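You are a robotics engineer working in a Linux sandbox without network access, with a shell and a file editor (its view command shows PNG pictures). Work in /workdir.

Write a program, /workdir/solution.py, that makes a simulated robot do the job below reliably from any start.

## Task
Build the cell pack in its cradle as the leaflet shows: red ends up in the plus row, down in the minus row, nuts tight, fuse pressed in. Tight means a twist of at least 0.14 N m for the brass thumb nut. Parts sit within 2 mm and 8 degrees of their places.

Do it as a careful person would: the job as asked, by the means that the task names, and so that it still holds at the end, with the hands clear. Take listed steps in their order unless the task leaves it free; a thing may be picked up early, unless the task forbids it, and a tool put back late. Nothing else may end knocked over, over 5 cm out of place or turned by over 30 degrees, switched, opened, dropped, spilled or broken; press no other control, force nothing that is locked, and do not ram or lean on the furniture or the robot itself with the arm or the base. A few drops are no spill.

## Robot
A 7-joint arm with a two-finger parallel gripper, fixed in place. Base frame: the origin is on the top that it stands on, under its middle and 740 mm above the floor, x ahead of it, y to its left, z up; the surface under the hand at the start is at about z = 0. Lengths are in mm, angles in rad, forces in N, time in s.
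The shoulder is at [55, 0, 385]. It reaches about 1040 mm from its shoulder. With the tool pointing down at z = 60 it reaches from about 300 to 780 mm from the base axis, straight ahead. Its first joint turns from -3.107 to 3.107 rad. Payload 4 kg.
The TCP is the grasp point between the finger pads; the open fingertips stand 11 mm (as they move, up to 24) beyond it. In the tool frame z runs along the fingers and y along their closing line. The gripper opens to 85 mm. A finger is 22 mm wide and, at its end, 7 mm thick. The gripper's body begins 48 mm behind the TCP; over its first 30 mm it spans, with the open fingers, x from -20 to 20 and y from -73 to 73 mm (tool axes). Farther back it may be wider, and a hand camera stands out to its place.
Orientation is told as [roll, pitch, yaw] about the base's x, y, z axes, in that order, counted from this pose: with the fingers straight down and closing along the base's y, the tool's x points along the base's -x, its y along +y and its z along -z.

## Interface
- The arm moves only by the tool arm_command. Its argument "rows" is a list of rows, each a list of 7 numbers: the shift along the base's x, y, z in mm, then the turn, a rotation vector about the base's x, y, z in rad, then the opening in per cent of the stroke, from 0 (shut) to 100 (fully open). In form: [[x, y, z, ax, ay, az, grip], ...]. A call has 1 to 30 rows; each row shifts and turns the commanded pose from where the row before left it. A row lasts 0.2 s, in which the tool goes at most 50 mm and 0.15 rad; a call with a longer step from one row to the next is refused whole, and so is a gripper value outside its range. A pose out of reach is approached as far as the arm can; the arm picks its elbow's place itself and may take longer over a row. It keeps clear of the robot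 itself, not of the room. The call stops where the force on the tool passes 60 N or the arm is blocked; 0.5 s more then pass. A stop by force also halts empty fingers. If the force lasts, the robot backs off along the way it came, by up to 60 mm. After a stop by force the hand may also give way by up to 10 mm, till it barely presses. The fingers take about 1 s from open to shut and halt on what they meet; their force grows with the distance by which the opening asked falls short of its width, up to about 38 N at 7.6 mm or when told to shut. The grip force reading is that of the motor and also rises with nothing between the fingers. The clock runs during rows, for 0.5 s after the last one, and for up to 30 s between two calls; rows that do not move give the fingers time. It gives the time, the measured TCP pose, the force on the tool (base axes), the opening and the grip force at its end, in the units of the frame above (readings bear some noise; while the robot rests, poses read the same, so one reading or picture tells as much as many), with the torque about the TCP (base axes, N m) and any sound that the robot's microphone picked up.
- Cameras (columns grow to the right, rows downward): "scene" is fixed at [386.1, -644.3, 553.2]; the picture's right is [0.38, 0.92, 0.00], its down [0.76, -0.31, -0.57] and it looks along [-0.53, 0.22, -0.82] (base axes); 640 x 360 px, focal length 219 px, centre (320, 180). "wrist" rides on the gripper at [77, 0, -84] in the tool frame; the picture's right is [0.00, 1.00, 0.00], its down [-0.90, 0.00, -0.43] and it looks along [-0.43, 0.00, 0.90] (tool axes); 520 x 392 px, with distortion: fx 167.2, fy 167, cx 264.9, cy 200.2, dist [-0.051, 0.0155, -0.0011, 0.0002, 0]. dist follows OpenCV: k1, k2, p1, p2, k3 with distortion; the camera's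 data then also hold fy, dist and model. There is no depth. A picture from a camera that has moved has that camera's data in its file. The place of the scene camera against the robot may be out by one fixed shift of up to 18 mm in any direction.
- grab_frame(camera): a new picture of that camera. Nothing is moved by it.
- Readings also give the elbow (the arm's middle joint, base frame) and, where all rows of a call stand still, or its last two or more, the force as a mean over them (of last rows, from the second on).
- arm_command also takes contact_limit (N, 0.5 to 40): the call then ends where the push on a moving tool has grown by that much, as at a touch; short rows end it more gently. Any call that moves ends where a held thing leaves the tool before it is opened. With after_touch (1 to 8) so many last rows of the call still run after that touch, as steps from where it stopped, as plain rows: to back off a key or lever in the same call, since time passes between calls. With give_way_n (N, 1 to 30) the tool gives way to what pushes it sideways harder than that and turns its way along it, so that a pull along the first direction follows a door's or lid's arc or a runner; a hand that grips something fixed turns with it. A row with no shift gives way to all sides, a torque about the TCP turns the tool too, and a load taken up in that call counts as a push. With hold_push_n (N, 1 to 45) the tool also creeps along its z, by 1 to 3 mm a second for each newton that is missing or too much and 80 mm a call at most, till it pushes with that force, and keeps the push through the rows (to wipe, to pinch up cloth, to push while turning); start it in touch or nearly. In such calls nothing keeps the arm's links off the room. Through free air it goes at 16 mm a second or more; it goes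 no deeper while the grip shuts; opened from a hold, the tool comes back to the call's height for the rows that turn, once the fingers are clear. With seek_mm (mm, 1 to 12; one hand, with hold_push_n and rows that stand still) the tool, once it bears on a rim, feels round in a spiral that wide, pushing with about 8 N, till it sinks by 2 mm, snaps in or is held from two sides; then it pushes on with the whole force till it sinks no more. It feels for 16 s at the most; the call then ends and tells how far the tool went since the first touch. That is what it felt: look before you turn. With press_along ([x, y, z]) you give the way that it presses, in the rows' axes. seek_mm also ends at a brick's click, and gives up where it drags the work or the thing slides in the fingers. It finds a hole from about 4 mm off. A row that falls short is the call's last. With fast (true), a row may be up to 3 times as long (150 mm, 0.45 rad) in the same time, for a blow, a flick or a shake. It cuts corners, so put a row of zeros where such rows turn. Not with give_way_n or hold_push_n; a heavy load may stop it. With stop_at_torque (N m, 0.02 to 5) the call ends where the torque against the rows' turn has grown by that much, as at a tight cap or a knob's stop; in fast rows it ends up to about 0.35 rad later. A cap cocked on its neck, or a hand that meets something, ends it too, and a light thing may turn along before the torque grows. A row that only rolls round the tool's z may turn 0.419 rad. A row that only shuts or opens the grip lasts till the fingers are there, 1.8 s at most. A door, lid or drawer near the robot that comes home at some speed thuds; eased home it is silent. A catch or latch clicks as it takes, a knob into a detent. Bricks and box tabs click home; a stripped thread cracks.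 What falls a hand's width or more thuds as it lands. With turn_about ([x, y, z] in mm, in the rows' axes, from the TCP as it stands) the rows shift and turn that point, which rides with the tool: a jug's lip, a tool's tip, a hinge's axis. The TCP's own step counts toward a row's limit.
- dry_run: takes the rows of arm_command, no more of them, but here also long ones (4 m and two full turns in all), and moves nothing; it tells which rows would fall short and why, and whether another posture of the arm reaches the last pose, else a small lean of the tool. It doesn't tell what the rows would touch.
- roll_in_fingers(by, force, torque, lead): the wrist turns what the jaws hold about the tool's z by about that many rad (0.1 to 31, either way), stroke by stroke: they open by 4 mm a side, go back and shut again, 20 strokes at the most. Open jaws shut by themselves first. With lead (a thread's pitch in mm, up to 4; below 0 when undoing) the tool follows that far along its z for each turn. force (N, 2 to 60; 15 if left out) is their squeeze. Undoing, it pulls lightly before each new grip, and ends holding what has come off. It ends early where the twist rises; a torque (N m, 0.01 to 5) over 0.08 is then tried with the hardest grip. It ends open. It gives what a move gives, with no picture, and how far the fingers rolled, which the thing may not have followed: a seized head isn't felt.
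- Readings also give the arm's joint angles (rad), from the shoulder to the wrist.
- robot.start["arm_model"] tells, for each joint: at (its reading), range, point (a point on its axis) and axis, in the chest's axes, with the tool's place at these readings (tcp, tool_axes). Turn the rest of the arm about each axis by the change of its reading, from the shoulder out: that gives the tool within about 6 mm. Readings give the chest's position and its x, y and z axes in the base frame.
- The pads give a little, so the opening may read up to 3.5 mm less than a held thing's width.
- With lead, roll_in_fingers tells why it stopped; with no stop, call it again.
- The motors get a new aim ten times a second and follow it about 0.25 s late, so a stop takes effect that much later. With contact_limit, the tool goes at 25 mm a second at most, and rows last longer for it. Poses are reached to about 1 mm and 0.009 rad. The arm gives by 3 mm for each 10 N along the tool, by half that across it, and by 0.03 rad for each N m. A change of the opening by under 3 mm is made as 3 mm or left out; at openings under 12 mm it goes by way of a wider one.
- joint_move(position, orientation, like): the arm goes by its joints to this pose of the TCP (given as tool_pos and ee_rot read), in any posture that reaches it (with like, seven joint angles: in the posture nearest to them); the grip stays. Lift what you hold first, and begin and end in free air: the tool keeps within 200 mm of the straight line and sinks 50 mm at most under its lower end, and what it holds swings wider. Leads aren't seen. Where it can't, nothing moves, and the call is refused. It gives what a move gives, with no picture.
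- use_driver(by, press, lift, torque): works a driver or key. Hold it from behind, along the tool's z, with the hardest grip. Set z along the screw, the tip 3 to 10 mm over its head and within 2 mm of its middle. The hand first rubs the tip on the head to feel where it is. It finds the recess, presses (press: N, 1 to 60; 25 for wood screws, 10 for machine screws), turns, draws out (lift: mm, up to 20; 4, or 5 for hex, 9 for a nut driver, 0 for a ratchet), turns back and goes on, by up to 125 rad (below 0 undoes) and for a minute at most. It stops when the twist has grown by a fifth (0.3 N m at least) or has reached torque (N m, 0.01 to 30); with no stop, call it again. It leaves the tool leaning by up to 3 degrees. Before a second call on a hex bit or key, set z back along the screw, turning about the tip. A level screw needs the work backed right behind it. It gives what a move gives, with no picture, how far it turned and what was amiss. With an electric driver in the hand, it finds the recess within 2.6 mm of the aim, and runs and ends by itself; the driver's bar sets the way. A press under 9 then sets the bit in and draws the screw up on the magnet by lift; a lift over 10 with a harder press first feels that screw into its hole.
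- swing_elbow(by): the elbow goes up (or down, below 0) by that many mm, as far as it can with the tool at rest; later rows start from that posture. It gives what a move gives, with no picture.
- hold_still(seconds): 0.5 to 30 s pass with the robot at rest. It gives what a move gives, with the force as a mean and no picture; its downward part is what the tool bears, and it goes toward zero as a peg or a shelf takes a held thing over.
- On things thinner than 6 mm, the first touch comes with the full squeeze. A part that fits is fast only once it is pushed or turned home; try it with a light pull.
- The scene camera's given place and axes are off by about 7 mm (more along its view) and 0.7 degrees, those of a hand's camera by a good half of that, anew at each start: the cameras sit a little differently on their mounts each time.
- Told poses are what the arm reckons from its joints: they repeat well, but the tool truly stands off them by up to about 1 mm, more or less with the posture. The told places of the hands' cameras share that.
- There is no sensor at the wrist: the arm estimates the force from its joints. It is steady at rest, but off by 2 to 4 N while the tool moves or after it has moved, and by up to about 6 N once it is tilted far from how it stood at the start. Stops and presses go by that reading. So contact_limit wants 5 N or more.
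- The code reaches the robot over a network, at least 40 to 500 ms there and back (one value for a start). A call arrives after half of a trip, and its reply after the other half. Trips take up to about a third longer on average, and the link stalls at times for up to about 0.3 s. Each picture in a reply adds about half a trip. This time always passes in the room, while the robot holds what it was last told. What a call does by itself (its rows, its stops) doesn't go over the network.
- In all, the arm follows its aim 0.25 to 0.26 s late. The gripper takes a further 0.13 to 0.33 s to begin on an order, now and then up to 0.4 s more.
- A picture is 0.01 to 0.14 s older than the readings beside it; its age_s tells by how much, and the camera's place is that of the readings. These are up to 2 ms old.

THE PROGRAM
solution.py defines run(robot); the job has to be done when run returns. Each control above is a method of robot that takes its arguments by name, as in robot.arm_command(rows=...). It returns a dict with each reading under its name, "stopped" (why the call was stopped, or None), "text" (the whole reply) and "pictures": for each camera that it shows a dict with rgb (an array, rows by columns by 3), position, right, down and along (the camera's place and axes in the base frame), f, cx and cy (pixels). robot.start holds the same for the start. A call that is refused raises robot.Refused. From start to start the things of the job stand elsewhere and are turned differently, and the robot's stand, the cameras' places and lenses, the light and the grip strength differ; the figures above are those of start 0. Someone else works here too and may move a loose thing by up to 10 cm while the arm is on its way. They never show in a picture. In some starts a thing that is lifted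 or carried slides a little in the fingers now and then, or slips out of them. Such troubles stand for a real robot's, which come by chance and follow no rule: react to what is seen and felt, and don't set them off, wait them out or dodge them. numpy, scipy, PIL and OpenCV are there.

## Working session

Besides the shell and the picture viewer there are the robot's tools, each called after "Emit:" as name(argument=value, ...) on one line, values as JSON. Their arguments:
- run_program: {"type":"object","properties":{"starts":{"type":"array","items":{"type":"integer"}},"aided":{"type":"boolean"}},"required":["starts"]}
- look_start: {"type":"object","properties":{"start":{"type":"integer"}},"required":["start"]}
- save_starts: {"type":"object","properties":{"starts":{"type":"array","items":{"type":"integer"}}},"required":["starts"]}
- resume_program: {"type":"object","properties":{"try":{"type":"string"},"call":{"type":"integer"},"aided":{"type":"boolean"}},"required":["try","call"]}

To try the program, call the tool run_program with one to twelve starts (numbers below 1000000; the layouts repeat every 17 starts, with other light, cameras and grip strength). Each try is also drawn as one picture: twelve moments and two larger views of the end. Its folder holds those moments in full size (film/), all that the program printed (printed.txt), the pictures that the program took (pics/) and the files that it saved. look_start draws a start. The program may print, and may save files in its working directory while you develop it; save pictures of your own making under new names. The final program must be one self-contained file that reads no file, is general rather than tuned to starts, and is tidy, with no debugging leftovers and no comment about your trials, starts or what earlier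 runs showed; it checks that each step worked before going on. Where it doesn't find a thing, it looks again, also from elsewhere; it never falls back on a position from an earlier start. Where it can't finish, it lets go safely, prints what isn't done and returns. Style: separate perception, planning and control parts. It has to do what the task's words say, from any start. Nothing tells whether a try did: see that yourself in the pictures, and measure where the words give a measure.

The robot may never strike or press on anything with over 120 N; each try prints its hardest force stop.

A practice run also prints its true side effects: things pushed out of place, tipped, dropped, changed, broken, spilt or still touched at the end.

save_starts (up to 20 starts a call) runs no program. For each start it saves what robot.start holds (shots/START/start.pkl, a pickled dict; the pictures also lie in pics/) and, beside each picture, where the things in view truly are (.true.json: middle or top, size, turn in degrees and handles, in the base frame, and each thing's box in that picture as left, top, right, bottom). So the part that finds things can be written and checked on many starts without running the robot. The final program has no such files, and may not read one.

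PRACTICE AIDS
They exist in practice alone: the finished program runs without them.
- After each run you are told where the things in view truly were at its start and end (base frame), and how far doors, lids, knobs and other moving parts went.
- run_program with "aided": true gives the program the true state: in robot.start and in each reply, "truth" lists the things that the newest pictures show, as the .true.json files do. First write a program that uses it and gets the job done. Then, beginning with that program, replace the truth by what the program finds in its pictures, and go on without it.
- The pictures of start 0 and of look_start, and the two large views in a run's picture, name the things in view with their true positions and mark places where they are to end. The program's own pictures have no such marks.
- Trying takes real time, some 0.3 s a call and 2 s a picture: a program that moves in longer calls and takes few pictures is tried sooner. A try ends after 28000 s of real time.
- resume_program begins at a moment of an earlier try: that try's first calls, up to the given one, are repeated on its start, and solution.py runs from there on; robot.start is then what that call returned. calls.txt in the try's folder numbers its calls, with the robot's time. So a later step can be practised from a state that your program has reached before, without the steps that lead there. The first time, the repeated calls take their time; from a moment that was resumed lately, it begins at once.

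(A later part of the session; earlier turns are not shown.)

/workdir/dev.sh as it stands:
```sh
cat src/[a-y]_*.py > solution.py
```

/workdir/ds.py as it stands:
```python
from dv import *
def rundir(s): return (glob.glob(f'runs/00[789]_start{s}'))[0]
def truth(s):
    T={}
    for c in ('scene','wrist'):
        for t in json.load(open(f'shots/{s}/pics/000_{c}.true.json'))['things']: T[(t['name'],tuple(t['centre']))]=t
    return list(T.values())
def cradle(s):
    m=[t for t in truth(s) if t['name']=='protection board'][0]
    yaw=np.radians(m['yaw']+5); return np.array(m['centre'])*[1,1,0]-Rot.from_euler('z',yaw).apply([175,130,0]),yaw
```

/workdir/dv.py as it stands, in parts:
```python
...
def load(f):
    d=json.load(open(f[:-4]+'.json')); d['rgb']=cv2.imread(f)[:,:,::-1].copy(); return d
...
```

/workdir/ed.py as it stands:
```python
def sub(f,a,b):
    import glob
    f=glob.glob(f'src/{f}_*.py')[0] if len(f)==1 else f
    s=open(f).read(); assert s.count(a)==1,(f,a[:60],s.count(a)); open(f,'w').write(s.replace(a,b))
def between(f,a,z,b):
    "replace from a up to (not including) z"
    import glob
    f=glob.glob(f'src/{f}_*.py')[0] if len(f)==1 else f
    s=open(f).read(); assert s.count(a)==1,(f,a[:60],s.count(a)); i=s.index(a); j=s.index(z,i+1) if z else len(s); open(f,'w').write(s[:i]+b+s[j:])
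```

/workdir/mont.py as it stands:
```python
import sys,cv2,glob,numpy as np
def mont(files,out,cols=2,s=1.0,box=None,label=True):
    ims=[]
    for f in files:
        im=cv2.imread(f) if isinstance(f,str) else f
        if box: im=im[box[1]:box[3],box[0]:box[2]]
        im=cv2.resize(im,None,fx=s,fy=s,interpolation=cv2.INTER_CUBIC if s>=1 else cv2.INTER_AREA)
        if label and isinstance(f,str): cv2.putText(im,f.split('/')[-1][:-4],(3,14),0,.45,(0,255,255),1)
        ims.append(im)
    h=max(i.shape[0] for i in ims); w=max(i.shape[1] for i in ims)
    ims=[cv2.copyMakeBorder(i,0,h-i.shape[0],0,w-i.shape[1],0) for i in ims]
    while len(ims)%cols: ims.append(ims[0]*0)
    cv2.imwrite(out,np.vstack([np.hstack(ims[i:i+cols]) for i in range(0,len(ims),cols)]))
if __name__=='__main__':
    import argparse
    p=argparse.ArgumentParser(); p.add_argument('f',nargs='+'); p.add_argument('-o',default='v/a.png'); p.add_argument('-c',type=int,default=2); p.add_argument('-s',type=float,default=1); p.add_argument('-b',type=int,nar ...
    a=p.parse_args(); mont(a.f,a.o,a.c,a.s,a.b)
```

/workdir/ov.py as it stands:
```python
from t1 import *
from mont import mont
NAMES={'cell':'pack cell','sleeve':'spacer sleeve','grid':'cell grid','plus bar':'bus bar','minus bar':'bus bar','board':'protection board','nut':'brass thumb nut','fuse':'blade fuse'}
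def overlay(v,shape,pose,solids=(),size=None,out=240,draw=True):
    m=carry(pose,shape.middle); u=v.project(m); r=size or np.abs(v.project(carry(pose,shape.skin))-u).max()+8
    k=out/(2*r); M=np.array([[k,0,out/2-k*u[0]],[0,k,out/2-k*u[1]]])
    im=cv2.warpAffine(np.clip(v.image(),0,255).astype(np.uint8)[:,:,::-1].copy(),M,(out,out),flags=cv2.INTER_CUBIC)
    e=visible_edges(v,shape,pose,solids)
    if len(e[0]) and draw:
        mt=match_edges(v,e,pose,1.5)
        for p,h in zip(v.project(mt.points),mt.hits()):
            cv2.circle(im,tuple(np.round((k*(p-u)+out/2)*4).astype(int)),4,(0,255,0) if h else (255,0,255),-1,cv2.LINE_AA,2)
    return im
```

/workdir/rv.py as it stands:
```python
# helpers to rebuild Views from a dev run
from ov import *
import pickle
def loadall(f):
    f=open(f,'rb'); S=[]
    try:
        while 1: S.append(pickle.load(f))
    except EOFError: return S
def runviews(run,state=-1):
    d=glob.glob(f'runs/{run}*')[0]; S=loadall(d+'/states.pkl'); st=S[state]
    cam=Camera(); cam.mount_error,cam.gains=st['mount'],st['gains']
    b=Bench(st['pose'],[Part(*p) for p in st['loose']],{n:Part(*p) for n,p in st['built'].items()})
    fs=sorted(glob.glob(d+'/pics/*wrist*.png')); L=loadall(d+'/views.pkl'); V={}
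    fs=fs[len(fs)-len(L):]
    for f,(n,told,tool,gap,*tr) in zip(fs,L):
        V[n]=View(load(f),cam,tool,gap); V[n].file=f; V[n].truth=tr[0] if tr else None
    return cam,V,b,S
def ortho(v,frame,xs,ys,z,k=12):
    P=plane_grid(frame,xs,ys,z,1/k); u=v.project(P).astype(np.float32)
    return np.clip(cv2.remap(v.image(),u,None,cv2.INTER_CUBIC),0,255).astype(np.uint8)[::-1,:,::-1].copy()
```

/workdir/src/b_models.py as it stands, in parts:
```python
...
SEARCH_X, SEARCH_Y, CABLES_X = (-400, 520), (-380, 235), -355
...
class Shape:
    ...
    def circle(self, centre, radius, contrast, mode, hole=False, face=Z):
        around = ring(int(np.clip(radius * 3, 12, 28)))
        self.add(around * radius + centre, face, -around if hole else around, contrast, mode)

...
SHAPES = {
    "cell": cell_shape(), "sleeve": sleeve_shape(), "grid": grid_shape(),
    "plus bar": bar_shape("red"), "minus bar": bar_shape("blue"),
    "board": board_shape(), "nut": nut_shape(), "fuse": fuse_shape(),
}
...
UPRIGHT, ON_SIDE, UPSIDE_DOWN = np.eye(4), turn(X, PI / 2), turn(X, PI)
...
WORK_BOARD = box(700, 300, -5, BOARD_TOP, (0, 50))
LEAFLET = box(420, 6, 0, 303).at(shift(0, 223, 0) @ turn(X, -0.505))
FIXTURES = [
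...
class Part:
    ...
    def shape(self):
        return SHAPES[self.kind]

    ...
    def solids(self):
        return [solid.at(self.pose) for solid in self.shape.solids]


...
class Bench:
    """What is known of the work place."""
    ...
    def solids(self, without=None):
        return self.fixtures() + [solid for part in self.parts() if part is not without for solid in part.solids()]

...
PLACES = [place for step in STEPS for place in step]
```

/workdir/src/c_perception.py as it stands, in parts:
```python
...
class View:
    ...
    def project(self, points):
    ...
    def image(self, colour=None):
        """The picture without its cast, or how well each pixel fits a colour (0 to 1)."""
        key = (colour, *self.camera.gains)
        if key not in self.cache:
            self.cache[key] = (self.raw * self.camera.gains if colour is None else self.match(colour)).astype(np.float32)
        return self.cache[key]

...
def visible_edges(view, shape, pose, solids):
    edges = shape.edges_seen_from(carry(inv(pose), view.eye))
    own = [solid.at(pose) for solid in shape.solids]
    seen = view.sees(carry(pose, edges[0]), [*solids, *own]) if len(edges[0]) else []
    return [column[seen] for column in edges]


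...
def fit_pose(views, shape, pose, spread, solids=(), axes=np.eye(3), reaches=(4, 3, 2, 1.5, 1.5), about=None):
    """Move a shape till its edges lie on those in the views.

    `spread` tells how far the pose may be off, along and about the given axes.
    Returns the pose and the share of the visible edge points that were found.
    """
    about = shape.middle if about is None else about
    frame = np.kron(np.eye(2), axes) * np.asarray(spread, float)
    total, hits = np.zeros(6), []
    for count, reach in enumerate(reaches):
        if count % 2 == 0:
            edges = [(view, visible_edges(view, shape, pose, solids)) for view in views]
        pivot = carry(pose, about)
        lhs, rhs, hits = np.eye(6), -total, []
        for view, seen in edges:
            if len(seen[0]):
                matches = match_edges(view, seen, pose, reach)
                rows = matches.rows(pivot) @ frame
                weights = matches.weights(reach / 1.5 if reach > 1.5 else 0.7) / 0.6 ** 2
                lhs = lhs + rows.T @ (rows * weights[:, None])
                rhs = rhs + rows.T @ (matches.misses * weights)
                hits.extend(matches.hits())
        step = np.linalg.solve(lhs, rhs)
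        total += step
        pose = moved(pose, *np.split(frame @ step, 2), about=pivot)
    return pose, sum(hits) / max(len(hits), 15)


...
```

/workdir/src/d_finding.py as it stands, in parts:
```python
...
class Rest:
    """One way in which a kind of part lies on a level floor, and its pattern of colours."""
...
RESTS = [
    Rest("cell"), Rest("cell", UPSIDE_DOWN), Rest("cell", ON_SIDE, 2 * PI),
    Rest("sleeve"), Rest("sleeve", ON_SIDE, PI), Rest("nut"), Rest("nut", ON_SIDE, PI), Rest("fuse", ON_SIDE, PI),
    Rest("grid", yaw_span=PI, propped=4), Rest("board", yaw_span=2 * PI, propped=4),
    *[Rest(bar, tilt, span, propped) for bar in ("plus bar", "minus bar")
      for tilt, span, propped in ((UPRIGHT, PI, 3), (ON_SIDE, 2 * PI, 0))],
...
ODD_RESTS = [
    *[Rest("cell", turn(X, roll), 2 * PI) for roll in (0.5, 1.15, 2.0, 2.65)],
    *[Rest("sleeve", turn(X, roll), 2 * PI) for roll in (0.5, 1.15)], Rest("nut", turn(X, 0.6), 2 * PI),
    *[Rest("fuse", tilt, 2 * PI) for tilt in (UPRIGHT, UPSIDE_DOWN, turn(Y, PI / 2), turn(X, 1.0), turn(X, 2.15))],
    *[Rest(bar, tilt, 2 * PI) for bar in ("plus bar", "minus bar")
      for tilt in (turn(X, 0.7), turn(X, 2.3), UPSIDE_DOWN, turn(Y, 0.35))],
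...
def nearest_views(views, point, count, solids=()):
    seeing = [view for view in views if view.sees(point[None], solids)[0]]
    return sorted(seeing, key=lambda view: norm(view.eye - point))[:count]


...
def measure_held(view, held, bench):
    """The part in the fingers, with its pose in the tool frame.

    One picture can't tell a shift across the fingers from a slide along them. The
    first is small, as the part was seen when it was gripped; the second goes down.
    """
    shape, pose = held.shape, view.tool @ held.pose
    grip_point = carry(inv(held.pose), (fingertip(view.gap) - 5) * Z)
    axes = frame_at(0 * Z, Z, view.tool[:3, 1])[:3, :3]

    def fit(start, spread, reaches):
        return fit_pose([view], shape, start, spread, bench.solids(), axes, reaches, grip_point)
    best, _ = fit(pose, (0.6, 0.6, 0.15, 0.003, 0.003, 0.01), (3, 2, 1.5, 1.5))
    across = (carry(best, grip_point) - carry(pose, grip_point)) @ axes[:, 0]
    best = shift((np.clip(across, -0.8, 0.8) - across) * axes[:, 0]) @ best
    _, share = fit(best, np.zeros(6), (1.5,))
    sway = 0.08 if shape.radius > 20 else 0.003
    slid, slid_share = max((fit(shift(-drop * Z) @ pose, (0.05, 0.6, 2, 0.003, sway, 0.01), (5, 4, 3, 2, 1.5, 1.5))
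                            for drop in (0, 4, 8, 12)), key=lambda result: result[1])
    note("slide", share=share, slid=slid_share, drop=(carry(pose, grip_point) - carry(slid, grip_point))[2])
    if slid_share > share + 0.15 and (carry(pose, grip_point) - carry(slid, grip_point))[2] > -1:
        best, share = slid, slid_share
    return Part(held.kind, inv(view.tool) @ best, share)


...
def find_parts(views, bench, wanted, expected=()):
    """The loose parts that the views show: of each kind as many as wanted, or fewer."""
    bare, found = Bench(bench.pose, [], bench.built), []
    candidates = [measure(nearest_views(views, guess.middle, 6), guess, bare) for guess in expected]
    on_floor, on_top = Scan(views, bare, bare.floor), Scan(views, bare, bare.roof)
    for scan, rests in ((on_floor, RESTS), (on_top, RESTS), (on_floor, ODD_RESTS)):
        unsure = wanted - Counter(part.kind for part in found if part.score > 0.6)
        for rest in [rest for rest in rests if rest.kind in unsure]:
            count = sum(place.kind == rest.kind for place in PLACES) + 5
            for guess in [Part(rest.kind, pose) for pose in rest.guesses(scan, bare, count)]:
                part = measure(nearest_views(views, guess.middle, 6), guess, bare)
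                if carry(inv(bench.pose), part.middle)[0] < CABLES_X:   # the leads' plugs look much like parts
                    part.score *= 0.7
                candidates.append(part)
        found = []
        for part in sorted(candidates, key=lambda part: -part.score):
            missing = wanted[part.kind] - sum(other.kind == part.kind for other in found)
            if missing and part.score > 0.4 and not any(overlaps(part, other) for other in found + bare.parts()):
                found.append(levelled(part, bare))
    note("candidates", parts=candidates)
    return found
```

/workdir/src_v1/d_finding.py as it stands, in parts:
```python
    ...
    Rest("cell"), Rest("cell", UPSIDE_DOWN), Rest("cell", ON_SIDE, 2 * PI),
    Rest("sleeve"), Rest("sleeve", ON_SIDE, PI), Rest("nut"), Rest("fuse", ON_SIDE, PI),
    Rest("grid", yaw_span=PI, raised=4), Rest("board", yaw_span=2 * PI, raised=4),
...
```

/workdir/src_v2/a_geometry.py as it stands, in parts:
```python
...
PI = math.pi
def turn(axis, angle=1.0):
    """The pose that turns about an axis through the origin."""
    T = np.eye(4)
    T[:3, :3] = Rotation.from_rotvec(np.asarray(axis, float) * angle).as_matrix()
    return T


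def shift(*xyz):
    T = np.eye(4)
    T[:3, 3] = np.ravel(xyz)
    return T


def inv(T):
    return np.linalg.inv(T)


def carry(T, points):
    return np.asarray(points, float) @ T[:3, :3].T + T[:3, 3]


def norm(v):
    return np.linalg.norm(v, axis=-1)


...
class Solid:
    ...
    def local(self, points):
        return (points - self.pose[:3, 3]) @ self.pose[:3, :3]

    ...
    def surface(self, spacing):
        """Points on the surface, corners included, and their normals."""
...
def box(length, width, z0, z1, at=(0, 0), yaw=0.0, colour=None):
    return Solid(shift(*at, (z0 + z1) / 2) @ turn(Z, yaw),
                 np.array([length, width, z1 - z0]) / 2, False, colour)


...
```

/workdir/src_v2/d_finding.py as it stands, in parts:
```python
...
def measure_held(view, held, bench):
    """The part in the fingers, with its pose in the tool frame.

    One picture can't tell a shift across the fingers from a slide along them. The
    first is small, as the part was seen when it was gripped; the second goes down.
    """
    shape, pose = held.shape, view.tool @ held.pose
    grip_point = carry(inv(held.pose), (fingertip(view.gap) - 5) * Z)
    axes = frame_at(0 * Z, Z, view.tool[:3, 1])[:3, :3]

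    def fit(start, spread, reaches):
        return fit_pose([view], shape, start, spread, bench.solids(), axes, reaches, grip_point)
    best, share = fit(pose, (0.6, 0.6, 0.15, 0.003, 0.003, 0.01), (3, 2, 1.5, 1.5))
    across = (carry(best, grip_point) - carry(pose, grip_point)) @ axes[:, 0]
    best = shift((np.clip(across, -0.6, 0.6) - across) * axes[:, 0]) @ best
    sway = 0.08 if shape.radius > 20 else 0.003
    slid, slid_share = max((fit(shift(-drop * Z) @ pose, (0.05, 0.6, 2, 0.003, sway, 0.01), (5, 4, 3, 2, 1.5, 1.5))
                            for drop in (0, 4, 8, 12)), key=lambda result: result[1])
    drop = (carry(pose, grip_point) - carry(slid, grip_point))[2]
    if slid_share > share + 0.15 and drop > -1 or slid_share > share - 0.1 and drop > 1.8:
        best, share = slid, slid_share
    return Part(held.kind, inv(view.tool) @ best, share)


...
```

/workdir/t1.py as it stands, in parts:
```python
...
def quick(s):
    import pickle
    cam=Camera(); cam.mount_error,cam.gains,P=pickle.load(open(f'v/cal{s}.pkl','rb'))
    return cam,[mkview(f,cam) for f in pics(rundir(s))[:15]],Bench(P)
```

```bash
cd /workdir; python - <<'E'
from ds import *
for s in range(17):
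    c,yaw=cradle(s); print(s,[ (np.round(Rot.from_euler('z',-yaw).apply(np.array(t['centre'])-c)).tolist(),t['yaw']) for t in truth(s) if 'leaflet' in t['name']])
E
for d in runs/020*; do echo == $d; grep -v "^$" $d/log.txt | cut -c1-170 | awk '/^PLAN/{p=$0} /^TROUBLE|^press \{|^seek|^down/{print substr(p,1,75) " || " $0} /^slide/{ if ($4-$2>0.08) print substr(p,1,40) " || " $0} /^hover/{ if ($3<0.45) print substr(p,1,40) " || " $0} /^inspect|^after3/{ if ($3<0.6) print substr(p,1,40) " || " $0}' | cut -c1-210; done
```

```text
0 []
1 []
2 []
3 []
4 []
5 []
6 [([0.0, 317.0, 133.0], 0.0)]
7 []
8 []
9 []
10 []
11 []
12 []
13 []
14 []
15 []
16 []
== runs/020_start19
PLAN plus cell 1 [239.5 290.6 42.5] cost 0.15 tilt 0.00 0.00 twist 0.09 -0. || press {'give_way_n': 3} [0.9 -0.1 1.7][2 -3 -4]  F[0.0 -2.9 11.5] Tz -0.04 gap 18.0 t 90.2 #51 
PLAN plus cell 1 [239.5 290.6 42.5] cost 0.15 tilt 0.00 0.00 twist 0.09 -0. || down [1.5 0.3 1.1][2 -9 -5]  F[0.2 -4.1 19.0] Tz -0.03 gap 18.0 t 91.4 #52 
PLAN minus cell 3 [244.3 251.5 42.5] cos || slide 0.40 -> 0.53 drop 17.2
PLAN minus bar [269.1 434.5 17.5] cost 2 || slide 0.59 -> 0.67 drop 1.4
PLAN nut 1 [541.5 328.8 15.0] cost 0.74  || slide 0.36 -> 0.64 drop -4.4
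== runs/020_start25
PLAN plus cell 3 [703.3 137.1 32.5] cost 0.06 tilt 0.00 0.00 twist 0.04 -0. || press {'give_way_n': 3} [0.2 -0.1 4.0][-1 -1 -3]  F[-1.3 -1.4 0.0] Tz 0.06 gap 18.4 t 75.5 #38 
PLAN plus cell 3 [703.3 137.1 32.5] cost 0.06 tilt 0.00 0.00 twist 0.04 -0. || down [0.4 -0.0 0.1][-1 -2 -3] row 4: CONTACT F[-1.4 -1.3 2.1] Tz 0.03 gap 18.4 t 77.3 #39 
PLAN minus cell 1 [285.4 209.0 42.5] cost 0.96 tilt 0.00 0.00 twist -0.05 - || press {'give_way_n': 3} [0.2 0.0 0.0][-3 2 2]  F[-3.2 -1.6 11.2] Tz 0.06 gap 18.4 t 180.9 #88 
PLAN sleeve 2 [230.4 166.4 32.0] cost 2.44 tilt 0.14 0.14 twist -0.00 -0.42 || press {'give_way_n': 3} [0.3 0.2 38.4][1 1 -1]  F[0.8 -0.5 1.4] Tz 0.13 gap 12.4 t 319.8 #151 
PLAN sleeve 2 [230.4 166.4 32.0] cost 2.44 tilt 0.14 0.14 twist -0.00 -0.42 || down [0.2 -0.2 -0.6][1 1 -1]  F[-1.9 -1.0 7.2] Tz -0.02 gap 12.4 t 323.5 #152 
PLAN STAGE plus bar [224.2 304.5 16.0] cost 10.55 tilt 0.00 1.17 twist -2.4 || TROUBLE the plus bar slipped out of the fingers [453.5 400.4 167.7] row 19: the held thing left the tool; the commanded pose is now
PLAN STAGE plus bar [408.8 428.7 16.0] c || slide 0.50 -> 0.61 drop 1.9
PLAN fuse [739.4 270.3 12.6] cost 10.12 tilt 0.70 0.87 twist 1.87 0.45 #323 || seek [-1.1 -0.6 3.2][2 -15 30]  F[0.2 4.6 8.3] Tz 0.2 gap 18.8 t 1130.9 #335 {'the tool went since the first touch': [-1.9, -0.8, -
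== runs/020_start27
PLAN minus cell 4 [237.0 208.5 42.5] cost 1.81 tilt 0.14 0.14 twist 0.04 -0 || press {'give_way_n': 3} [0.8 0.4 -0.5][-3 4 -2]  F[-1.7 -1.4 13.4] Tz 0.26 gap 17.9 t 244.7 #122 
PLAN sleeve 1 [609.0 272.2 32.0] cost 1.02 tilt 0.00 0.00 twist 0.06 -0.77  || press {'give_way_n': 3} [0.6 0.3 58.1][-1 -4 -5]  F[0.0 -2.9 10.6] Tz 0.1 gap 12.9 t 272.3 #136 
PLAN sleeve 1 [609.0 272.2 32.0] cost 1.02 tilt 0.00 0.00 twist 0.06 -0.77  || down [0.4 0.3 58.2][-1 -0 -7] row 3: CONTACT F[-0.7 -0.4 -1.3] Tz 0.09 gap 12.9 t 273.5 #137 
PLAN sleeve 1 [609.0 272.2 32.0] cost 1.02 tilt 0.00 0.00 twist 0.06 -0.77  || press {'seek_mm': 2.5} [0.2 -1.6 0.3][10 1 -3] row 5: it sank and bears again, or is held from two sides; the commanded pose is now
PLAN sleeve 2 [453.2 176.3 32.0] cost 1.06 tilt 0.00 0.00 twist -0.11 -0.59 || press {'give_way_n': 3} [0.5 0.3 31.4][-4 -1 1]  F[-0.4 -0.5 -0.4] Tz 0.2 gap 12.9 t 304.9 #152 
PLAN sleeve 2 [453.2 176.3 32.0] cost 1.06 tilt 0.00 0.00 twist -0.11 -0.59 || down [-0.0 -0.1 -0.2][-4 -1 1]  F[-1.6 -2.5 7.0] Tz 0.15 gap 12.9 t 308.1 #153 
PLAN minus bar [243.1 411.5 17.5] cost 2 || slide 0.54 -> 0.64 drop 3.2
PLAN nut 2 [596.2 314.0 15.0] cost 0.72  || slide 0.28 -> 0.49 drop -2.4
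PLAN nut 2 [596.2 314.0 15.0] cost 0.72 tilt 0.00 0.00 twist -0.01 -0.59 #2 || seek [-2.4 0.9 5.0][-7 -12 -5]  F[4.2 2.5 6.5] Tz -0.2 gap 18.3 t 499.9 #239 {'the tool went since the first touch': [-2.8, 0.7, -3
PLAN nut 1 [541.4 314.2 15.0] cost 0.74  || slide 0.17 -> 0.46 drop -4.1
PLAN STAGE fuse [743.2 268.7 5.1] cost 14.69 tilt 0.24 0.52 twist -0.20 -0. || TROUBLE the fingers didn't get the fuse [745.1 269.0 30.2]  F[1.6 0.3 -0.7] Tz 0.29 gap 0.0 t 966.0 #282 
== runs/020_start30
PLAN plus cell 4 [420.2 156.7 42.5] cost || slide 0.64 -> 0.74 drop -1.0
PLAN minus cell 3 [243.7 251.7 42.5] cos || slide 0.41 -> 0.49 drop 0.4
PLAN sleeve 2 [726.1 196.9 32.0] cost 1.64 tilt 0.00 0.00 twist 2.11 -0.53  || press {'give_way_n': 3} [0.8 0.4 57.8][3 -0 2]  F[-1.8 -1.4 11.8] Tz -0.1 gap 12.9 t 285.9 #148 
PLAN sleeve 2 [726.1 196.9 32.0] cost 1.64 tilt 0.00 0.00 twist 2.11 -0.53  || down [0.7 0.3 57.2][3 -0 2] row 4: CONTACT F[1.2 0.4 0.3] Tz -0.21 gap 12.5 t 287.2 #149 
PLAN sleeve 2 [726.1 196.9 32.0] cost 1.64 tilt 0.00 0.00 twist 2.11 -0.53  || press {'seek_mm': 2.5} [-0.0 0.3 -0.6][-4 -2 -22]  F[2.0 -6.6 10.3] Tz -0.1 gap 12.1 t 307.8 #150 {'the tool went since the first t
PLAN nut 2 [647.2 299.6 15.0] cost 0.72 tilt 0.00 0.00 twist 0.06 -0.54 #23 || seek [-1.3 0.6 4.1][-4 -11 -22]  F[2.6 -6.0 11.3] Tz -0.1 gap 18.3 t 506.3 #242 {'the tool went since the first touch': [-0.4, 0.6,
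PLAN STAGE nut [577.4 445.7 19.8] cost 6 || slide 0.36 -> 0.64 drop 2.1
== runs/020_start31
PLAN minus cell 1 [447.4 -152.4 42.5] co || slide 0.35 -> 0.48 drop 1.1
PLAN minus cell 2 [243.6 110.9 42.5] cos || slide 0.45 -> 0.55 drop 0.8
PLAN sleeve 2 [616.7 -218.1 32.0] cost 1.07 tilt 0.00 0.00 twist 0.12 -0.62 || press {'give_way_n': 3} [-0.1 -0.0 43.9][0 1 -3]  F[0.8 0.4 1.8] Tz -0.03 gap 12.9 t 274.7 #137 
PLAN sleeve 2 [616.7 -218.1 32.0] cost 1.07 tilt 0.00 0.00 twist 0.12 -0.62 || down [-0.4 -0.1 -0.6][-0 0 -3] row 17: CONTACT F[1.3 -0.9 1.8] Tz -0.06 gap 12.9 t 278.9 #138 
PLAN sleeve 1 [249.4 8.8 32.0] cost 4.37 tilt 0.44 0.44 twist -0.00 -0.21 # || press {'give_way_n': 3} [0.6 -0.0 57.7][4 3 -3]  F[-0.8 -0.5 12.2] Tz -0.15 gap 12.1 t 309.5 #152 
PLAN sleeve 1 [249.4 8.8 32.0] cost 4.37 tilt 0.44 0.44 twist -0.00 -0.21 # || down [0.2 -0.5 -0.3][2 1 -3] row 21: CONTACT F[1.4 -0.7 1.1] Tz 0.01 gap 12.1 t 314.3 #153 
PLAN nut 2 [580.4 -124.2 15.0] cost 0.72 tilt 0.00 0.00 twist -0.01 -0.62 # || seek [-2.3 1.4 4.0][-0 -13 -7]  F[-0.1 3.6 8.1] Tz -0.11 gap 18.3 t 508.9 #245 {'the tool went since the first touch': [-2.9, 1.8, 
PLAN nut 1 [501.2 3.1 15.0] cost 1.85 ti || hover score 0.44 [6.1 -4.0 -0.0][0 0 0]
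PLAN fuse [505.8 -268.5 12.6] cost 8.01  || slide 0.42 -> 0.78 drop -1.4
== runs/020_start33
PLAN plus cell 1 [598.4 158.7 42.5] cost || slide 0.31 -> 0.56 drop 9.5
PLAN plus cell 2 [144.7 286.3 42.5] cost 0.40 tilt 0.00 0.00 twist 0.08 -0. || TROUBLE the cell slipped out of the fingers [144.5 285.5 167.5] row 5: the held thing left the tool; the commanded pose is now the 
PLAN minus cell 1 [244.3 251.2 42.5] cos || slide 0.41 -> 0.49 drop 2.4
PLAN minus cell 3 [286.2 209.1 42.5] cos || slide 0.45 -> 0.53 drop 1.7
PLAN minus cell 4 [573.9 208.6 42.5] cost 1.05 tilt 0.00 0.00 twist 0.11 -0 || press {'give_way_n': 3} [0.3 0.1 -0.4][-5 -5 3]  F[-3.3 -5.2 11.0] Tz 0.2 gap 18.4 t 258.6 #132 
PLAN sleeve 1 [535.6 267.5 32.0] cost 1.00 tilt 0.00 0.00 twist 0.01 -0.69  || press {'give_way_n': 3} [-0.3 0.4 34.1][-1 -0 1]  F[-0.5 -1.8 2.0] Tz 0.24 gap 12.7 t 320.9 #164 
PLAN sleeve 1 [535.6 267.5 32.0] cost 1.00 tilt 0.00 0.00 twist 0.01 -0.69  || down [0.4 0.1 -0.5][-1 -0 1]  F[-2.4 -0.9 6.4] Tz 0.23 gap 12.7 t 324.4 #165 
PLAN sleeve 2 [131.8 305.0 32.0] cost 1.05 tilt 0.00 0.00 twist 0.07 -0.53  || press {'give_way_n': 3} [0.1 -0.4 49.7][-9 4 0]  F[-0.5 -2.8 0.0] Tz 0.32 gap 12.7 t 419.8 #204 
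PLAN sleeve 2 [131.8 305.0 32.0] cost 1.05 tilt 0.00 0.00 twist 0.07 -0.53  || down [0.6 -0.3 -0.1][-8 10 2]  F[-1.5 -3.2 3.0] Tz 0.18 gap 12.7 t 424.3 #205 
PLAN sleeve 2 [131.8 305.0 32.0] cost 1. || inspect score 0.23 [1.2 -1.5 -6.1][-116 -77 -23]
PLAN sleeve 2 [131.8 305.0 32.0] cost 1.05 tilt 0.00 0.00 twist 0.07 -0.53  || TROUBLE the grid isn't where it was [405.4 -87.0 127.5]  F[-0.5 -1.9 -1.6] Tz 0.03 gap 85.1 t 441.2 #214 
PLAN minus bar [228.3 409.0 17.5] cost 3.11 tilt 0.00 0.00 twist -1.51 -0.6 || TROUBLE the minus bar slipped out of the fingers [228.2 409.6 114.3] row 4: the held thing left the tool; the commanded pose is now
PLAN nut 1 [131.2 426.9 15.0] cost 0.74  || slide 0.42 -> 0.56 drop -2.2
PLAN STAGE fuse [765.5 214.8 12.6] cost  || slide 0.55 -> 0.65 drop -0.2
```

```bash
cd /workdir && grep -A6 "^PLAN plus cell 1" runs/020_start33/log.txt | cut -c1-150; grep "^LIST" runs/020_start33/log.txt | cut -c1-420; grep -B3 -A8 "^PLAN STAGE nut" runs/020_start30/log.txt | cut -c1-150;  grep "^LIST" runs/020_start30/log.txt | cut -c1-420; ls runs/020_start33/*hand.png | head -3;  ls runs/020_start30/*_insp* | tail -12; ls runs/020_start27/*hand* | tail -5;  ls runs/020_start31/*hand* | tail -5
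```

```text
PLAN plus cell 1 [598.4 158.7 42.5] cost 0.14 tilt 0.00 0.00 twist 0.00 -0.62 #40
hover score 0.84 [0.2 -0.5 0.0][0 0 -0]
shut [0.5 0.0 0.1][1 2 0]  F[0.5 -2.4 0.0] Tz 0.39 gap 18.4 t 79.8 #44 
slide 0.31 -> 0.56 drop 9.5
hand share 0.56 [-0.2 0.1 9.5][2 -13 0] seat [0.5 -0.0] #46
touch [-0.3 0.0 0.3][0 -1 0]  F[0.1 -2.4 -0.2] Tz 0.39 gap 18.4 t 89.4 #49 
after score 0.86 [1.0 -0.3 0.2][6 -1 -0]
LIST #28 t 37.5 gr[389 373 21]94 bo[606 385 23]93 nu[516 310 15]92 ce[574 209 43]92 fu[765 215 13]92 ce[286 209 43]90 ce[616 251 43]89 sl[536 268 32]89 ce[244 251 43]88 ce[670 181 43]87 ce[598 159 43]86 ce[321 170 43]85 ce[145 286 43]84 nu[636 449 15]82 mi[228 409 18]79 pl[239 356 18]71 sl[277 133 12]69
LIST #86 t 146.2 gr[406 -88 17]96 fu[765 215 13]93 bo[606 384 23]92 ce[574 209 43]90 ce[616 251 43]89 ce[244 251 43]87 ce[286 209 43]86 sl[536 268 32]86 ce[136 287 43]85 nu[516 309 15]85 nu[636 448 15]81 mi[228 409 18]75 pl[239 356 18]74 sl[278 132 10]65
LIST #231 t 464.5 fu[765 215 13]93 bo[606 384 23]91 gr[389 372 21]86 nu[516 309 15]86 nu[636 448 15]80 mi[228 409 18]75 pl[239 356 18]74
LIST #297 t 598.4 fu[765 215 13]93 bo[606 384 23]92 nu[516 309 15]85 nu[637 448 15]81 mi[230 409 18]76
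after score 0.89 [-0.1 -0.4 0.1][0 3 -0]
inspect score 0.67 [-0.6 -0.2 -2.9][17 -42 3]

PLAN STAGE nut [577.4 445.7 19.8] cost 6.76 tilt 0.87 0.20 twist 0.15 0.11 #260
hover score 0.77 [-0.9 -0.5 -0.0][-0 0 7]
shut [0.2 -0.3 -0.7][2 -2 5]  F[1.1 0.1 0.3] Tz 0.0 gap 19.9 t 746.0 #265 
slide 0.36 -> 0.64 drop 2.1
hand share 0.64 [0.4 0.5 2.0][-0 -0 -1] seat [-0.1 -0.4] #268
set down [-0.1 0.6 -2.4][2 -2 3]  F[2.4 -0.2 5.0] Tz -0.02 gap 19.9 t 762.2 #271 
inspect score 0.82 [-0.1 -11.5 1.6][-51 -8 47]

PLAN nut 1 [130.3 414.8 15.0] cost 0.73 tilt 0.00 0.00 twist -0.05 -0.69 #279
LIST #28 t 36.6 gr[429 395 20]94 bo[606 386 23]91 ce[286 210 43]89 ce[574 210 43]88 ce[616 252 43]88 ce[774 209 43]88 ce[518 200 43]87 sl[368 202 32]86 ce[420 157 43]85 ce[244 252 43]85 nu[647 300 15]85 ce[132 314 43]84 fu[654 95 3]79 sl[726 197 32]79 nu[580 447 18]78 mi[246 427 18]76 pl[240 331 25]76
runs/020_start33/ov0034_hand.png
runs/020_start33/ov0046_hand.png
runs/020_start33/ov0058_hand.png
runs/020_start30/ov0228_inspect.png
runs/020_start30/ov0230_inspect.png
runs/020_start30/ov0232_inspect.png
runs/020_start30/ov0256_inspect.png
runs/020_start30/ov0258_inspect.png
runs/020_start30/ov0260_inspect.png
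runs/020_start30/ov0275_inspect.png
runs/020_start30/ov0277_inspect.png
runs/020_start30/ov0279_inspect.png
runs/020_start30/ov0302_inspect.png
runs/020_start30/ov0304_inspect.png
runs/020_start30/ov0306_inspect.png
runs/020_start27/ov0223_hand.png
runs/020_start27/ov0235_hand.png
runs/020_start27/ov0257_hand.png
runs/020_start27/ov0313_hand.png
runs/020_start27/ov0332_hand.png
runs/020_start31/ov0205_hand.png
runs/020_start31/ov0229_hand.png
runs/020_start31/ov0241_hand.png
runs/020_start31/ov0270_hand.png
runs/020_start31/ov0304_hand.png
```

```bash
cd /workdir && python mont.py runs/020_start33/ov0034_hand.png runs/020_start33/ov0046_hand.png runs/020_start27/ov0235_hand.png runs/020_start27/ov0257_hand.png runs/020_start31/ov0241_hand.png runs/020_start31/ov0270_hand.png runs/020_start30/ov025[68]_inspect.png runs/020_start30/ov0260_inspect.png runs/020_start30/ov0268_hand.png runs/020_start33/ov021[24]_inspect.png -c 4
```

```text
(no output)
```

View /workdir/v/a.png

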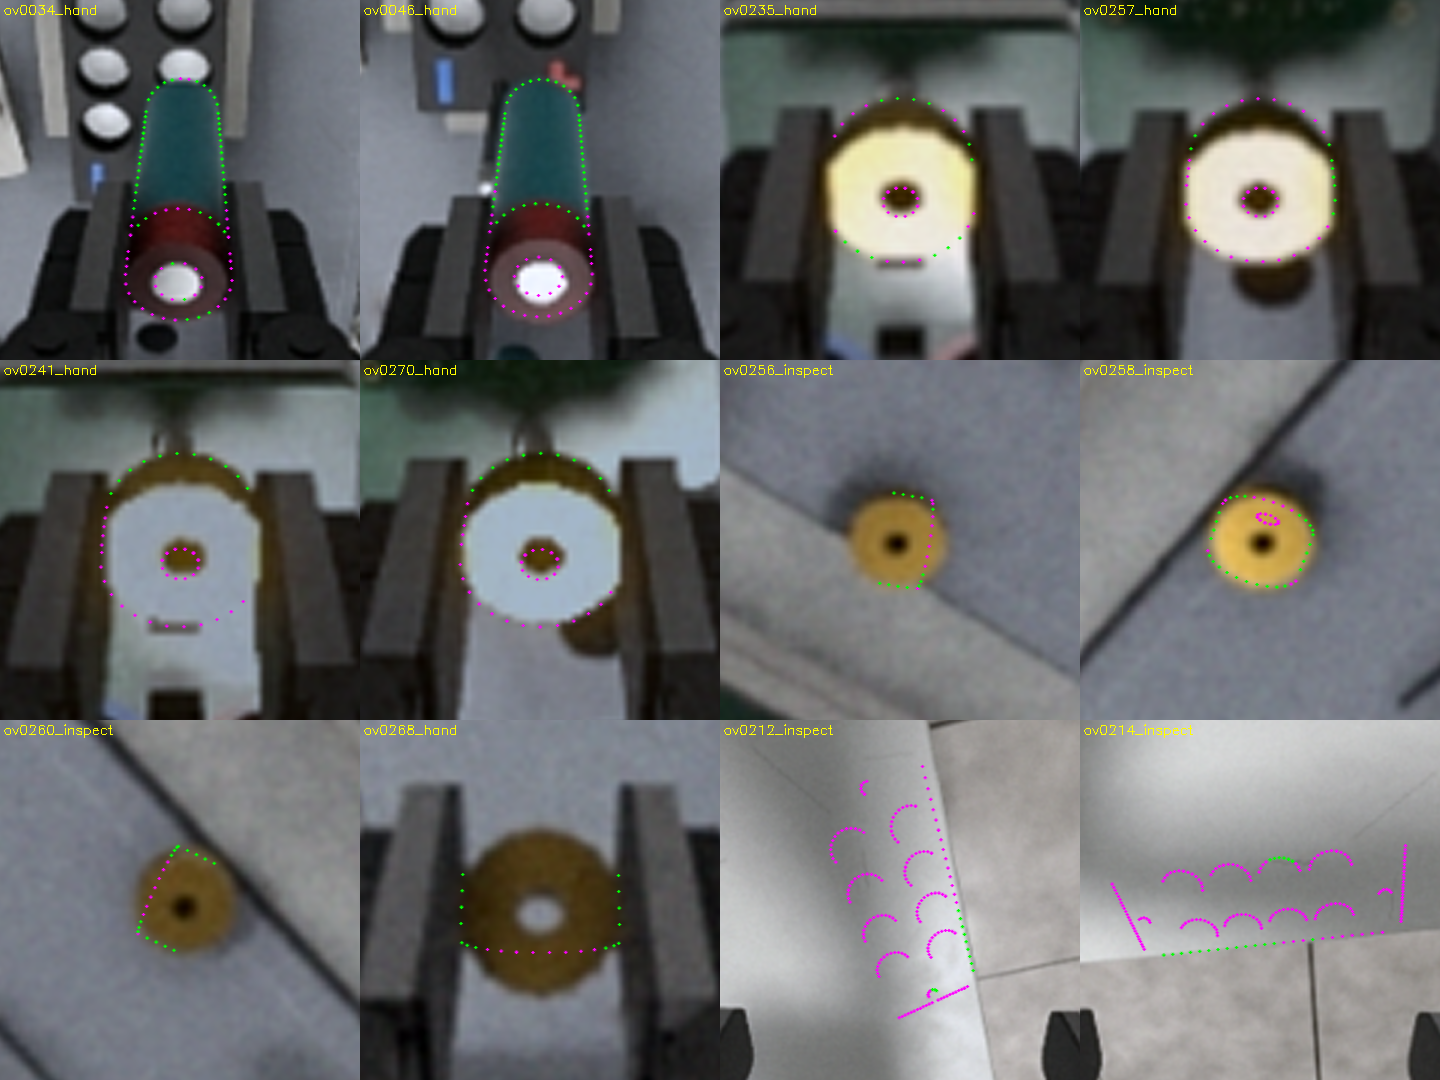

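```bash
cd /workdir && for d in runs/017_start5 runs/019_start15 runs/020*; do echo == $d; awk '/^PLAN/{p=$0; n=($2=="nut"); r=0} n&&/^hand|^touch|^seek/{printf "%s ", substr($0,1,(/^hand/?62:42))} n&&/^roll/{ if(r++==0) printf "%s %s\n", substr($0,1,22), substr(p,6,5)}' $d/log.txt | sed 's/share //; s/row 1[0-9]: C[A-Z]*//; s/\]\[[-0-9 ]*\]/]/g'; done; cat > s5.py <<'E'
from rv import *
cam,V,b,S=runviews('020_start33')
C=loadall('runs/020_start33/cands.pkl'); n,c=C[1]; print(n)
vs=[v for k,v in V.items() if n-17<=k<=n]; bare=Bench(b.pose)
for k,p,s in sorted(c,key=lambda c:-c[2]):
    if k=='grid' and s>0.5:
        P=Part(k,p); nv=nearest_views(vs,P.middle,6); print(np.round(P.middle),round(s,2),len(nv),[len(visible_edges(v,P.shape,p,bare.solids())[0]) for v in nv],len(P.shape.points))
print({k:len(s.points) for k,s in SHAPES.items()})
cam,V,b,S=runviews('020_start30'); n,c=loadall('runs/020_start30/cands.pkl')[0]
for k,p,s in sorted(c,key=lambda c:-c[2]):
    if k=='nut' and s>0.3: print(np.round(Part(k,p).middle),np.round(p[:3,2],2),round(s,2))
E
python s5.py; cat t3.py
```

```text
== runs/017_start5
hand 0.76 [-0.6 -0.2 -0.0] seat [0.8 0.1] #243 touch [-0.6 -0.2 5.0]  roll [-0.8 -0.4 4.6][- nut 2
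hand 0.74 [-1.8 0.0 -0.1] seat [0.8 0.1] #264 touch [0.1 -0.7 8.2] row 8: CONTAC seek [-2.8 -0.5 4.9]  F[5.0 -3.0  roll [-3.3 -0.4 4.0][4 nut 1
== runs/019_start15
hand 0.76 [0.1 0.4 0.0] seat [0.9 -0.3] #457 touch [-0.0 -0.0 5.3]  roll [-0.5 -0.1 4.2][1 nut 2
hand 0.75 [0.1 0.2 -0.0] seat [0.9 0.4] #478 touch [-0.3 -0.3 4.9]  roll [-0.4 -0.4 3.5][- nut 1
== runs/020_start19
hand 0.74 [-0.2 0.0 -0.0] seat [0.1 -0.1] #232 touch [0.0 -0.3 5.1]  roll [-0.9 0.1 4.5][11 nut 2
hand 0.36 [-0.6 -0.7 -0.0] seat [0.5 0.0] #253 touch [-0.0 0.3 3.2]  roll [-1.3 0.5 3.2][-4 nut 1
== runs/020_start25
hand 0.73 [0.1 0.6 0.0] seat [0.8 0.0] #281 touch [0.0 -0.6 4.7]  roll [-0.5 -0.8 2.8][- nut 2
hand 0.71 [-0.4 0.3 -0.0] seat [-0.1 0.0] #302 touch [0.2 -0.4 4.9]  roll [-0.2 0.1 4.7][11 nut 1
== runs/020_start27
hand 0.28 [-0.8 -0.2 -0.1] seat [0.7 -0.4] #235 touch [0.3 0.2 8.0] row 8: CONTAC seek [-2.4 0.9 5.0]  F[4.2 2.5  roll [-2.3 -0.3 4.9][- nut 2
hand 0.17 [-0.8 0.1 -0.1] seat [-0.8 -0.3] #257 touch [-0.2 0.1 5.3]  roll [-1.1 0.0 4.5][0  nut 1
== runs/020_start30
hand 0.81 [-0.7 -0.4 -0.0] seat [0.6 -0.2] #238 touch [-0.5 0.3 6.9] row 9: CONT seek [-1.3 0.6 4.1]  F[2.6 -6. roll [-2.0 -0.2 3.5][1 nut 2
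hand 0.67 [-0.8 -0.4 -0.1] seat [0.1 0.1] #285 touch [-0.5 -0.4 5.1]  roll [-1.0 0.5 4.7][-1 nut 1
== runs/020_start31
hand 0.23 [-0.7 0.6 -0.0] seat [0.6 -0.3] #241 touch [0.3 -0.4 8.2] row 8: CONTA seek [-2.3 1.4 4.0]  F[-0.1 3.6 roll [-1.8 -0.4 2.5][4 nut 2
hand 0.23 [-0.5 0.7 -0.0] seat [0.2 0.2] #270 touch [-0.4 0.3 4.8]  roll [-1.2 1.1 3.7][13 nut 1
== runs/020_start33
hand 0.89 [-0.0 0.6 0.0] seat [0.5 -0.5] #339 touch [0.1 -0.5 4.8]  roll [0.1 -0.1 3.8][9  nut 2
hand 0.42 [-0.8 0.1 -0.1] seat [0.2 0.3] #377 touch [-0.7 -0.3 5.0]  roll [-1.5 -0.3 3.1][5 nut 1
86
[406. -88.  17.] 0.97 3 [0, 0, 0] 344
[389. 372.  21.] 0.87 6 [194, 197, 170, 196, 119, 157] 344
[316. -91.  13.] 0.72 3 [0, 0, 0] 344
[428. -79.  17.] 0.58 2 [171, 196] 344
{'cell': 115, 'sleeve': 74, 'grid': 344, 'plus bar': 170, 'minus bar': 170, 'board': 336, 'nut': 80, 'fuse': 80}
[647. 300.  15.] [0.05 0.02 1.  ] 0.85
[580. 447.  15.] [ 0.93  0.36 -0.01] 0.78
[578. 446.  15.] [-0.01  0.04  1.  ] 0.73
[647. 299.  16.] [-0.03 -1.    0.05] 0.61
[579. 446.  16.] [ 0.68 -0.73  0.06] 0.57
[659. 299.  17.] [ 0.03 -1.   -0.02] 0.34
from ov import *
import pickle
from multiprocessing import Pool
W={'cell':8,'sleeve':2,'grid':1,'plus bar':1,'minus bar':1,'board':1,'nut':2,'fuse':1}
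def one(s):
    cam,vs,b=quick(s); T=truth(s); t=time.time()
    parts,found=find_parts(vs[2:],b,W); out=[]
    for k in W:
        o=[]
        for p in parts:
            if p.kind==k:
                d=min([norm(p.middle-t['centre']) for t in T if t['name']==NAMES[k]],default=99)
                o.append('%d%s'%(p.score*100,'' if d<2 else '(%.0f)'%d if d<10 else '?'))
        rest=[p.score for p in found if p.kind==k and not any(norm(p.middle-q.middle)<4 and abs(p.pose[2,2]-q.pose[2,2])<.1 for q in parts if q.kind==k)]
        out.append(k[:2]+':'+','.join(o)+'|%d'%(100*max(rest,default=0))+('!!' if len(o)<W[k] else ''))
    pickle.dump([(p.kind,p.pose,p.score) for p in parts],open(f'v/parts{s}.pkl','wb'))
    return '%d %s %.0fs'%(s,' '.join(out),time.time()-t)
if __name__=='__main__':
    cv2.setNumThreads(1)
    with Pool(2) as P:
        for r in P.imap(one,list(map(int,sys.argv[1:])) or range(17)): print(r)
```

```bash
cd /workdir && cat > s6.py <<'E'
from rv import *
ims=[]
for run in ('020_start30','019_start3','020_start19'):
    cam,V,b,S=runviews(run)
    for n in sorted(V)[8:12:3]:
        v=V[n]; im=np.clip(v.image(),0,255).astype(np.uint8)[:,:,::-1].copy()
        P=carry(b.pose,LEAFLET.surface(15)[0]); L=LEAFLET.local(carry(inv(b.pose),P)); P=P[((abs(L[:,0])>209)|(abs(L[:,2])>151))&(L[:,1]<0)]
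        for p in v.project(P): cv2.circle(im,tuple(np.round(p).astype(int)),1,(0,0,255),-1)
        ims.append(im)
mont(ims,'v/a.png',2,0.9)
E
python s6.py
```

```text
(no output)
```

View /workdir/v/a.png

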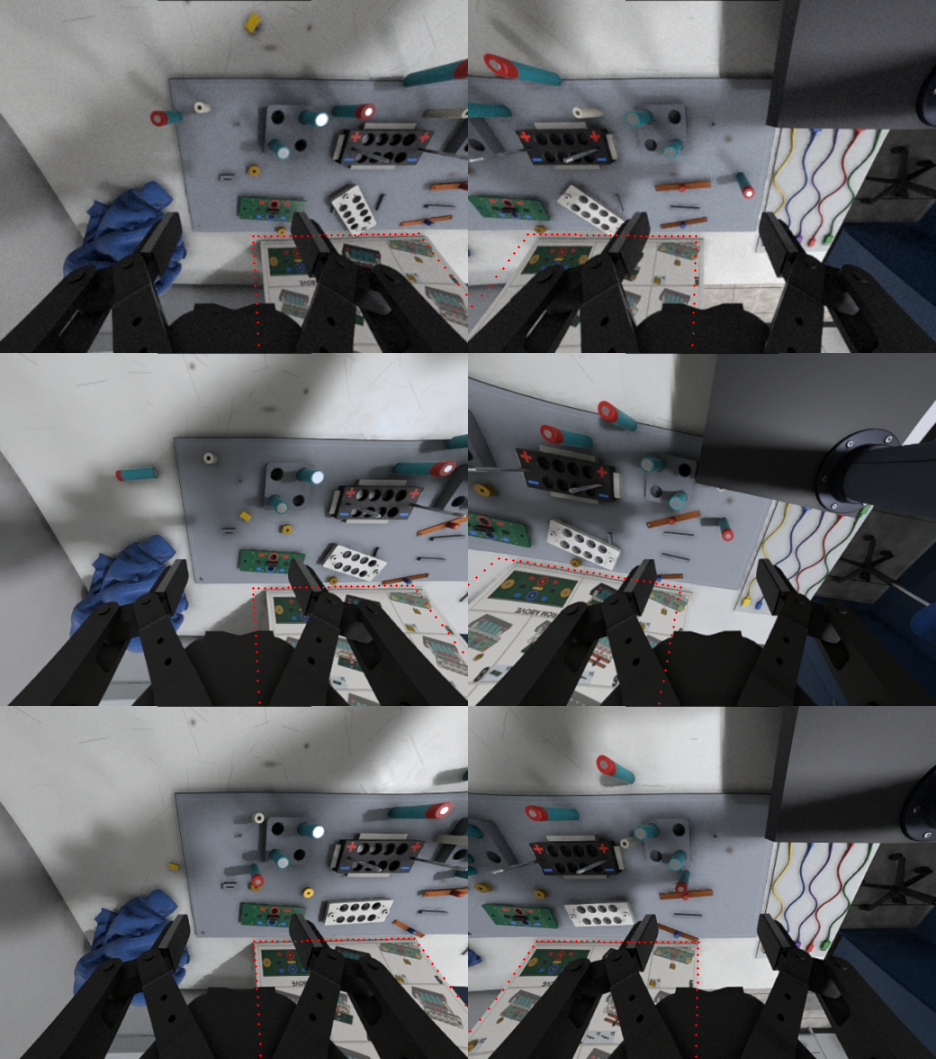

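```bash
cd /workdir && cat > p2.py <<'E'
from ed import *
sub('b','LEAFLET = box(420, 6,','LEAFLET = box(480, 6,')
sub('c','return pose, sum(hits) / max(len(hits), 15)','return pose, sum(hits) / max(len(hits), np.clip(len(views), 1, 3) * len(shape.points) / 6)')
sub('d','Rest("nut"), Rest("nut", ON_SIDE, PI), Rest("fuse", ON_SIDE, PI),','Rest("nut"), Rest("fuse", ON_SIDE, PI),')
sub('d','Rest("nut", turn(X, 0.6), 2 * PI),','\n    Rest("nut", turn(X, 0.6), 2 * PI), Rest("nut", ON_SIDE, PI),')
sub('d','(0.5, 1.15)], \n','(0.5, 1.15)],\n')
sub('d','''    for scan, rests in ((on_floor, RESTS), (on_top, RESTS), (on_floor, ODD_RESTS)):''','''    for scan, rests, odds in ((on_floor, RESTS, 1.0), (on_top, RESTS, 1.0), (on_floor, ODD_RESTS, 0.88)):''')
sub('d','''                if carry(inv(bench.pose), part.middle)[0] < CABLES_X:   # the leads' plugs look much like parts
                    part.score *= 0.7
''','''                among_plugs = carry(inv(bench.pose), part.middle)[0] < CABLES_X     # they look much like parts
                part.score *= odds * (0.7 if among_plugs else 1.0)
''')
sub('d','''    best = shift((np.clip(across, -0.8, 0.8) - across) * axes[:, 0]) @ best
''','''    most = 0.0 if held.kind == "nut" else 0.7       # the glare on a nut's top blurs its edges
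    best = shift((np.clip(across, -most, most) - across) * axes[:, 0]) @ best
''')
sub('d','''    if slid_share > share + 0.15 and (carry(pose, grip_point) - carry(slid, grip_point))[2] > -1:
''','''    drop = (carry(pose, grip_point) - carry(slid, grip_point))[2]
    if slid_share > share + 0.15 and drop > (2.5 if held.kind == "nut" else -1):
''')
E
python p2.py && cat > t3.py <<'E'
from ov import *
import pickle
from multiprocessing import Pool
def one(s):
    cam,vs,b=quick(s); t=time.time(); W=Counter(p.kind for p in PLACES); found=[]
    globals()['note']=lambda *a,**k:None
    parts=find_parts(vs[2:],b,W); old=[Part(*p) for p in pickle.load(open(f'v/parts{s}.pkl','rb'))]
    out=[]
    for k in W:
        out.append(k[:2]+':'+','.join('%d%s'%(p.score*100,'' if min(norm(p.middle-q.middle) for q in old if q.kind==k)<2.5 else '?') for p in parts if p.kind==k)+('!!' if sum(p.kind==k for p in parts)<W[k] else ''))
    return '%d %s %.0fs'%(s,' '.join(out),time.time()-t)
if __name__=='__main__':
    cv2.setNumThreads(1)
    with Pool(2) as P:
        for r in P.imap(one,list(map(int,sys.argv[1:])) or range(17)): print(r)
E
python t3.py; python tplan.py 3 & python tplan.py 13; wait; sh dev.sh
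```

```text
0 ce:90,88,87,84,83,80,80,80 sl:85,83 gr:92 pl:69 mi:76 bo:92 nu:93,80 fu:89? 19s
1 ce:87,87,86,83,80,80,73,65 sl:83,83 gr:90 pl:75 mi:61 bo:91 nu:86,86 fu:72? 19s
2 ce:90,89,88,88,86,86,84,79 sl:89,86 gr:94 pl:71 mi:78 bo:93 nu:89,88 fu:85? 13s
3 ce:87,85,84,80,79,77,75,73 sl:80,79 gr:94 pl:68 mi:81 bo:92 nu:89,87 fu:81 12s
4 ce:90,89,85,85,84,84,82,79 sl:84,83 gr:94 pl:79 mi:81 bo:92 nu:92,90 fu:91 15s
5 ce:94,92,90,89,89,88,88,87 sl:90,90 gr:93 pl:78 mi:74 bo:93 nu:92,90 fu:89 16s
6 ce:88,86,85,84,82,80,79,75 sl:85,75 gr:94 pl:71 mi:74 bo:90 nu:85,81 fu:89 13s
7 ce:94,92,91,90,89,87,86,86 sl:86,83 gr:94 pl:75 mi:82 bo:94 nu:93,90 fu:91 12s
8 ce:92,91,88,88,86,85,85,83 sl:81,76 gr:93 pl:74 mi:81 bo:92 nu:91,88 fu:88 13s
9 ce:89,88,87,87,86,84,83,82 sl:83,80 gr:91 pl:66 mi:72 bo:92 nu:84,76 fu:88 13s
10 ce:92,91,90,89,88,88,83,83 sl:89,83 gr:93 pl:74 mi:79 bo:93 nu:90,89 fu:87? 16s
11 ce:88,88,86,85,85,84,77,76 sl:82,77 gr:94 pl:70 mi:77 bo:92 nu:90,80 fu:85 16s
12 ce:91,88,87,87,86,85,83,80 sl:86,79 gr:93 pl:78 mi:83 bo:92 nu:89,87 fu:86 12s
13 ce:85,85,85,84,84,82,80,79 sl:83,76 gr:93 pl:72 mi:75 bo:91 nu:90,74 fu:80 12s
14 ce:91,87,85,85,82,82,81,74 sl:84,83 gr:89 pl:74 mi:80 bo:91 nu:87,86 fu:87 12s
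15 ce:92,91,90,90,88,87,84,71 sl:91,87 gr:94 pl:74 mi:83 bo:94 nu:91,91 fu:81? 12s
16 ce:90,89,88,87,83,83,83,82 sl:88,61 gr:94 pl:72 mi:78 bo:90 nu:88,77 fu:91? 8s
13 c0.1 c0.1 c0.3 c1.7(8/8) c1.0 c1.0 c1.1 c1.1 s1.0 s1.4 g1.2 p2.1 m2.1 b1.3 n0.7 n0.8 STAGE-f12.6(19/0) f7.4(50/40) 44s
3 STAGE-c11.7(10/10) c7.3(50/40) c0.1 c1.0(8/8) c2.2(8/8) c1.0 c1.0 c1.8(8/8) c2.5(8/8) s1.0 STAGE-s11.4(40/40) s1.1 g1.0 p2.4 m2.2 b1.3 n0.7 n0.8 f7.2(50/40) 63s
```

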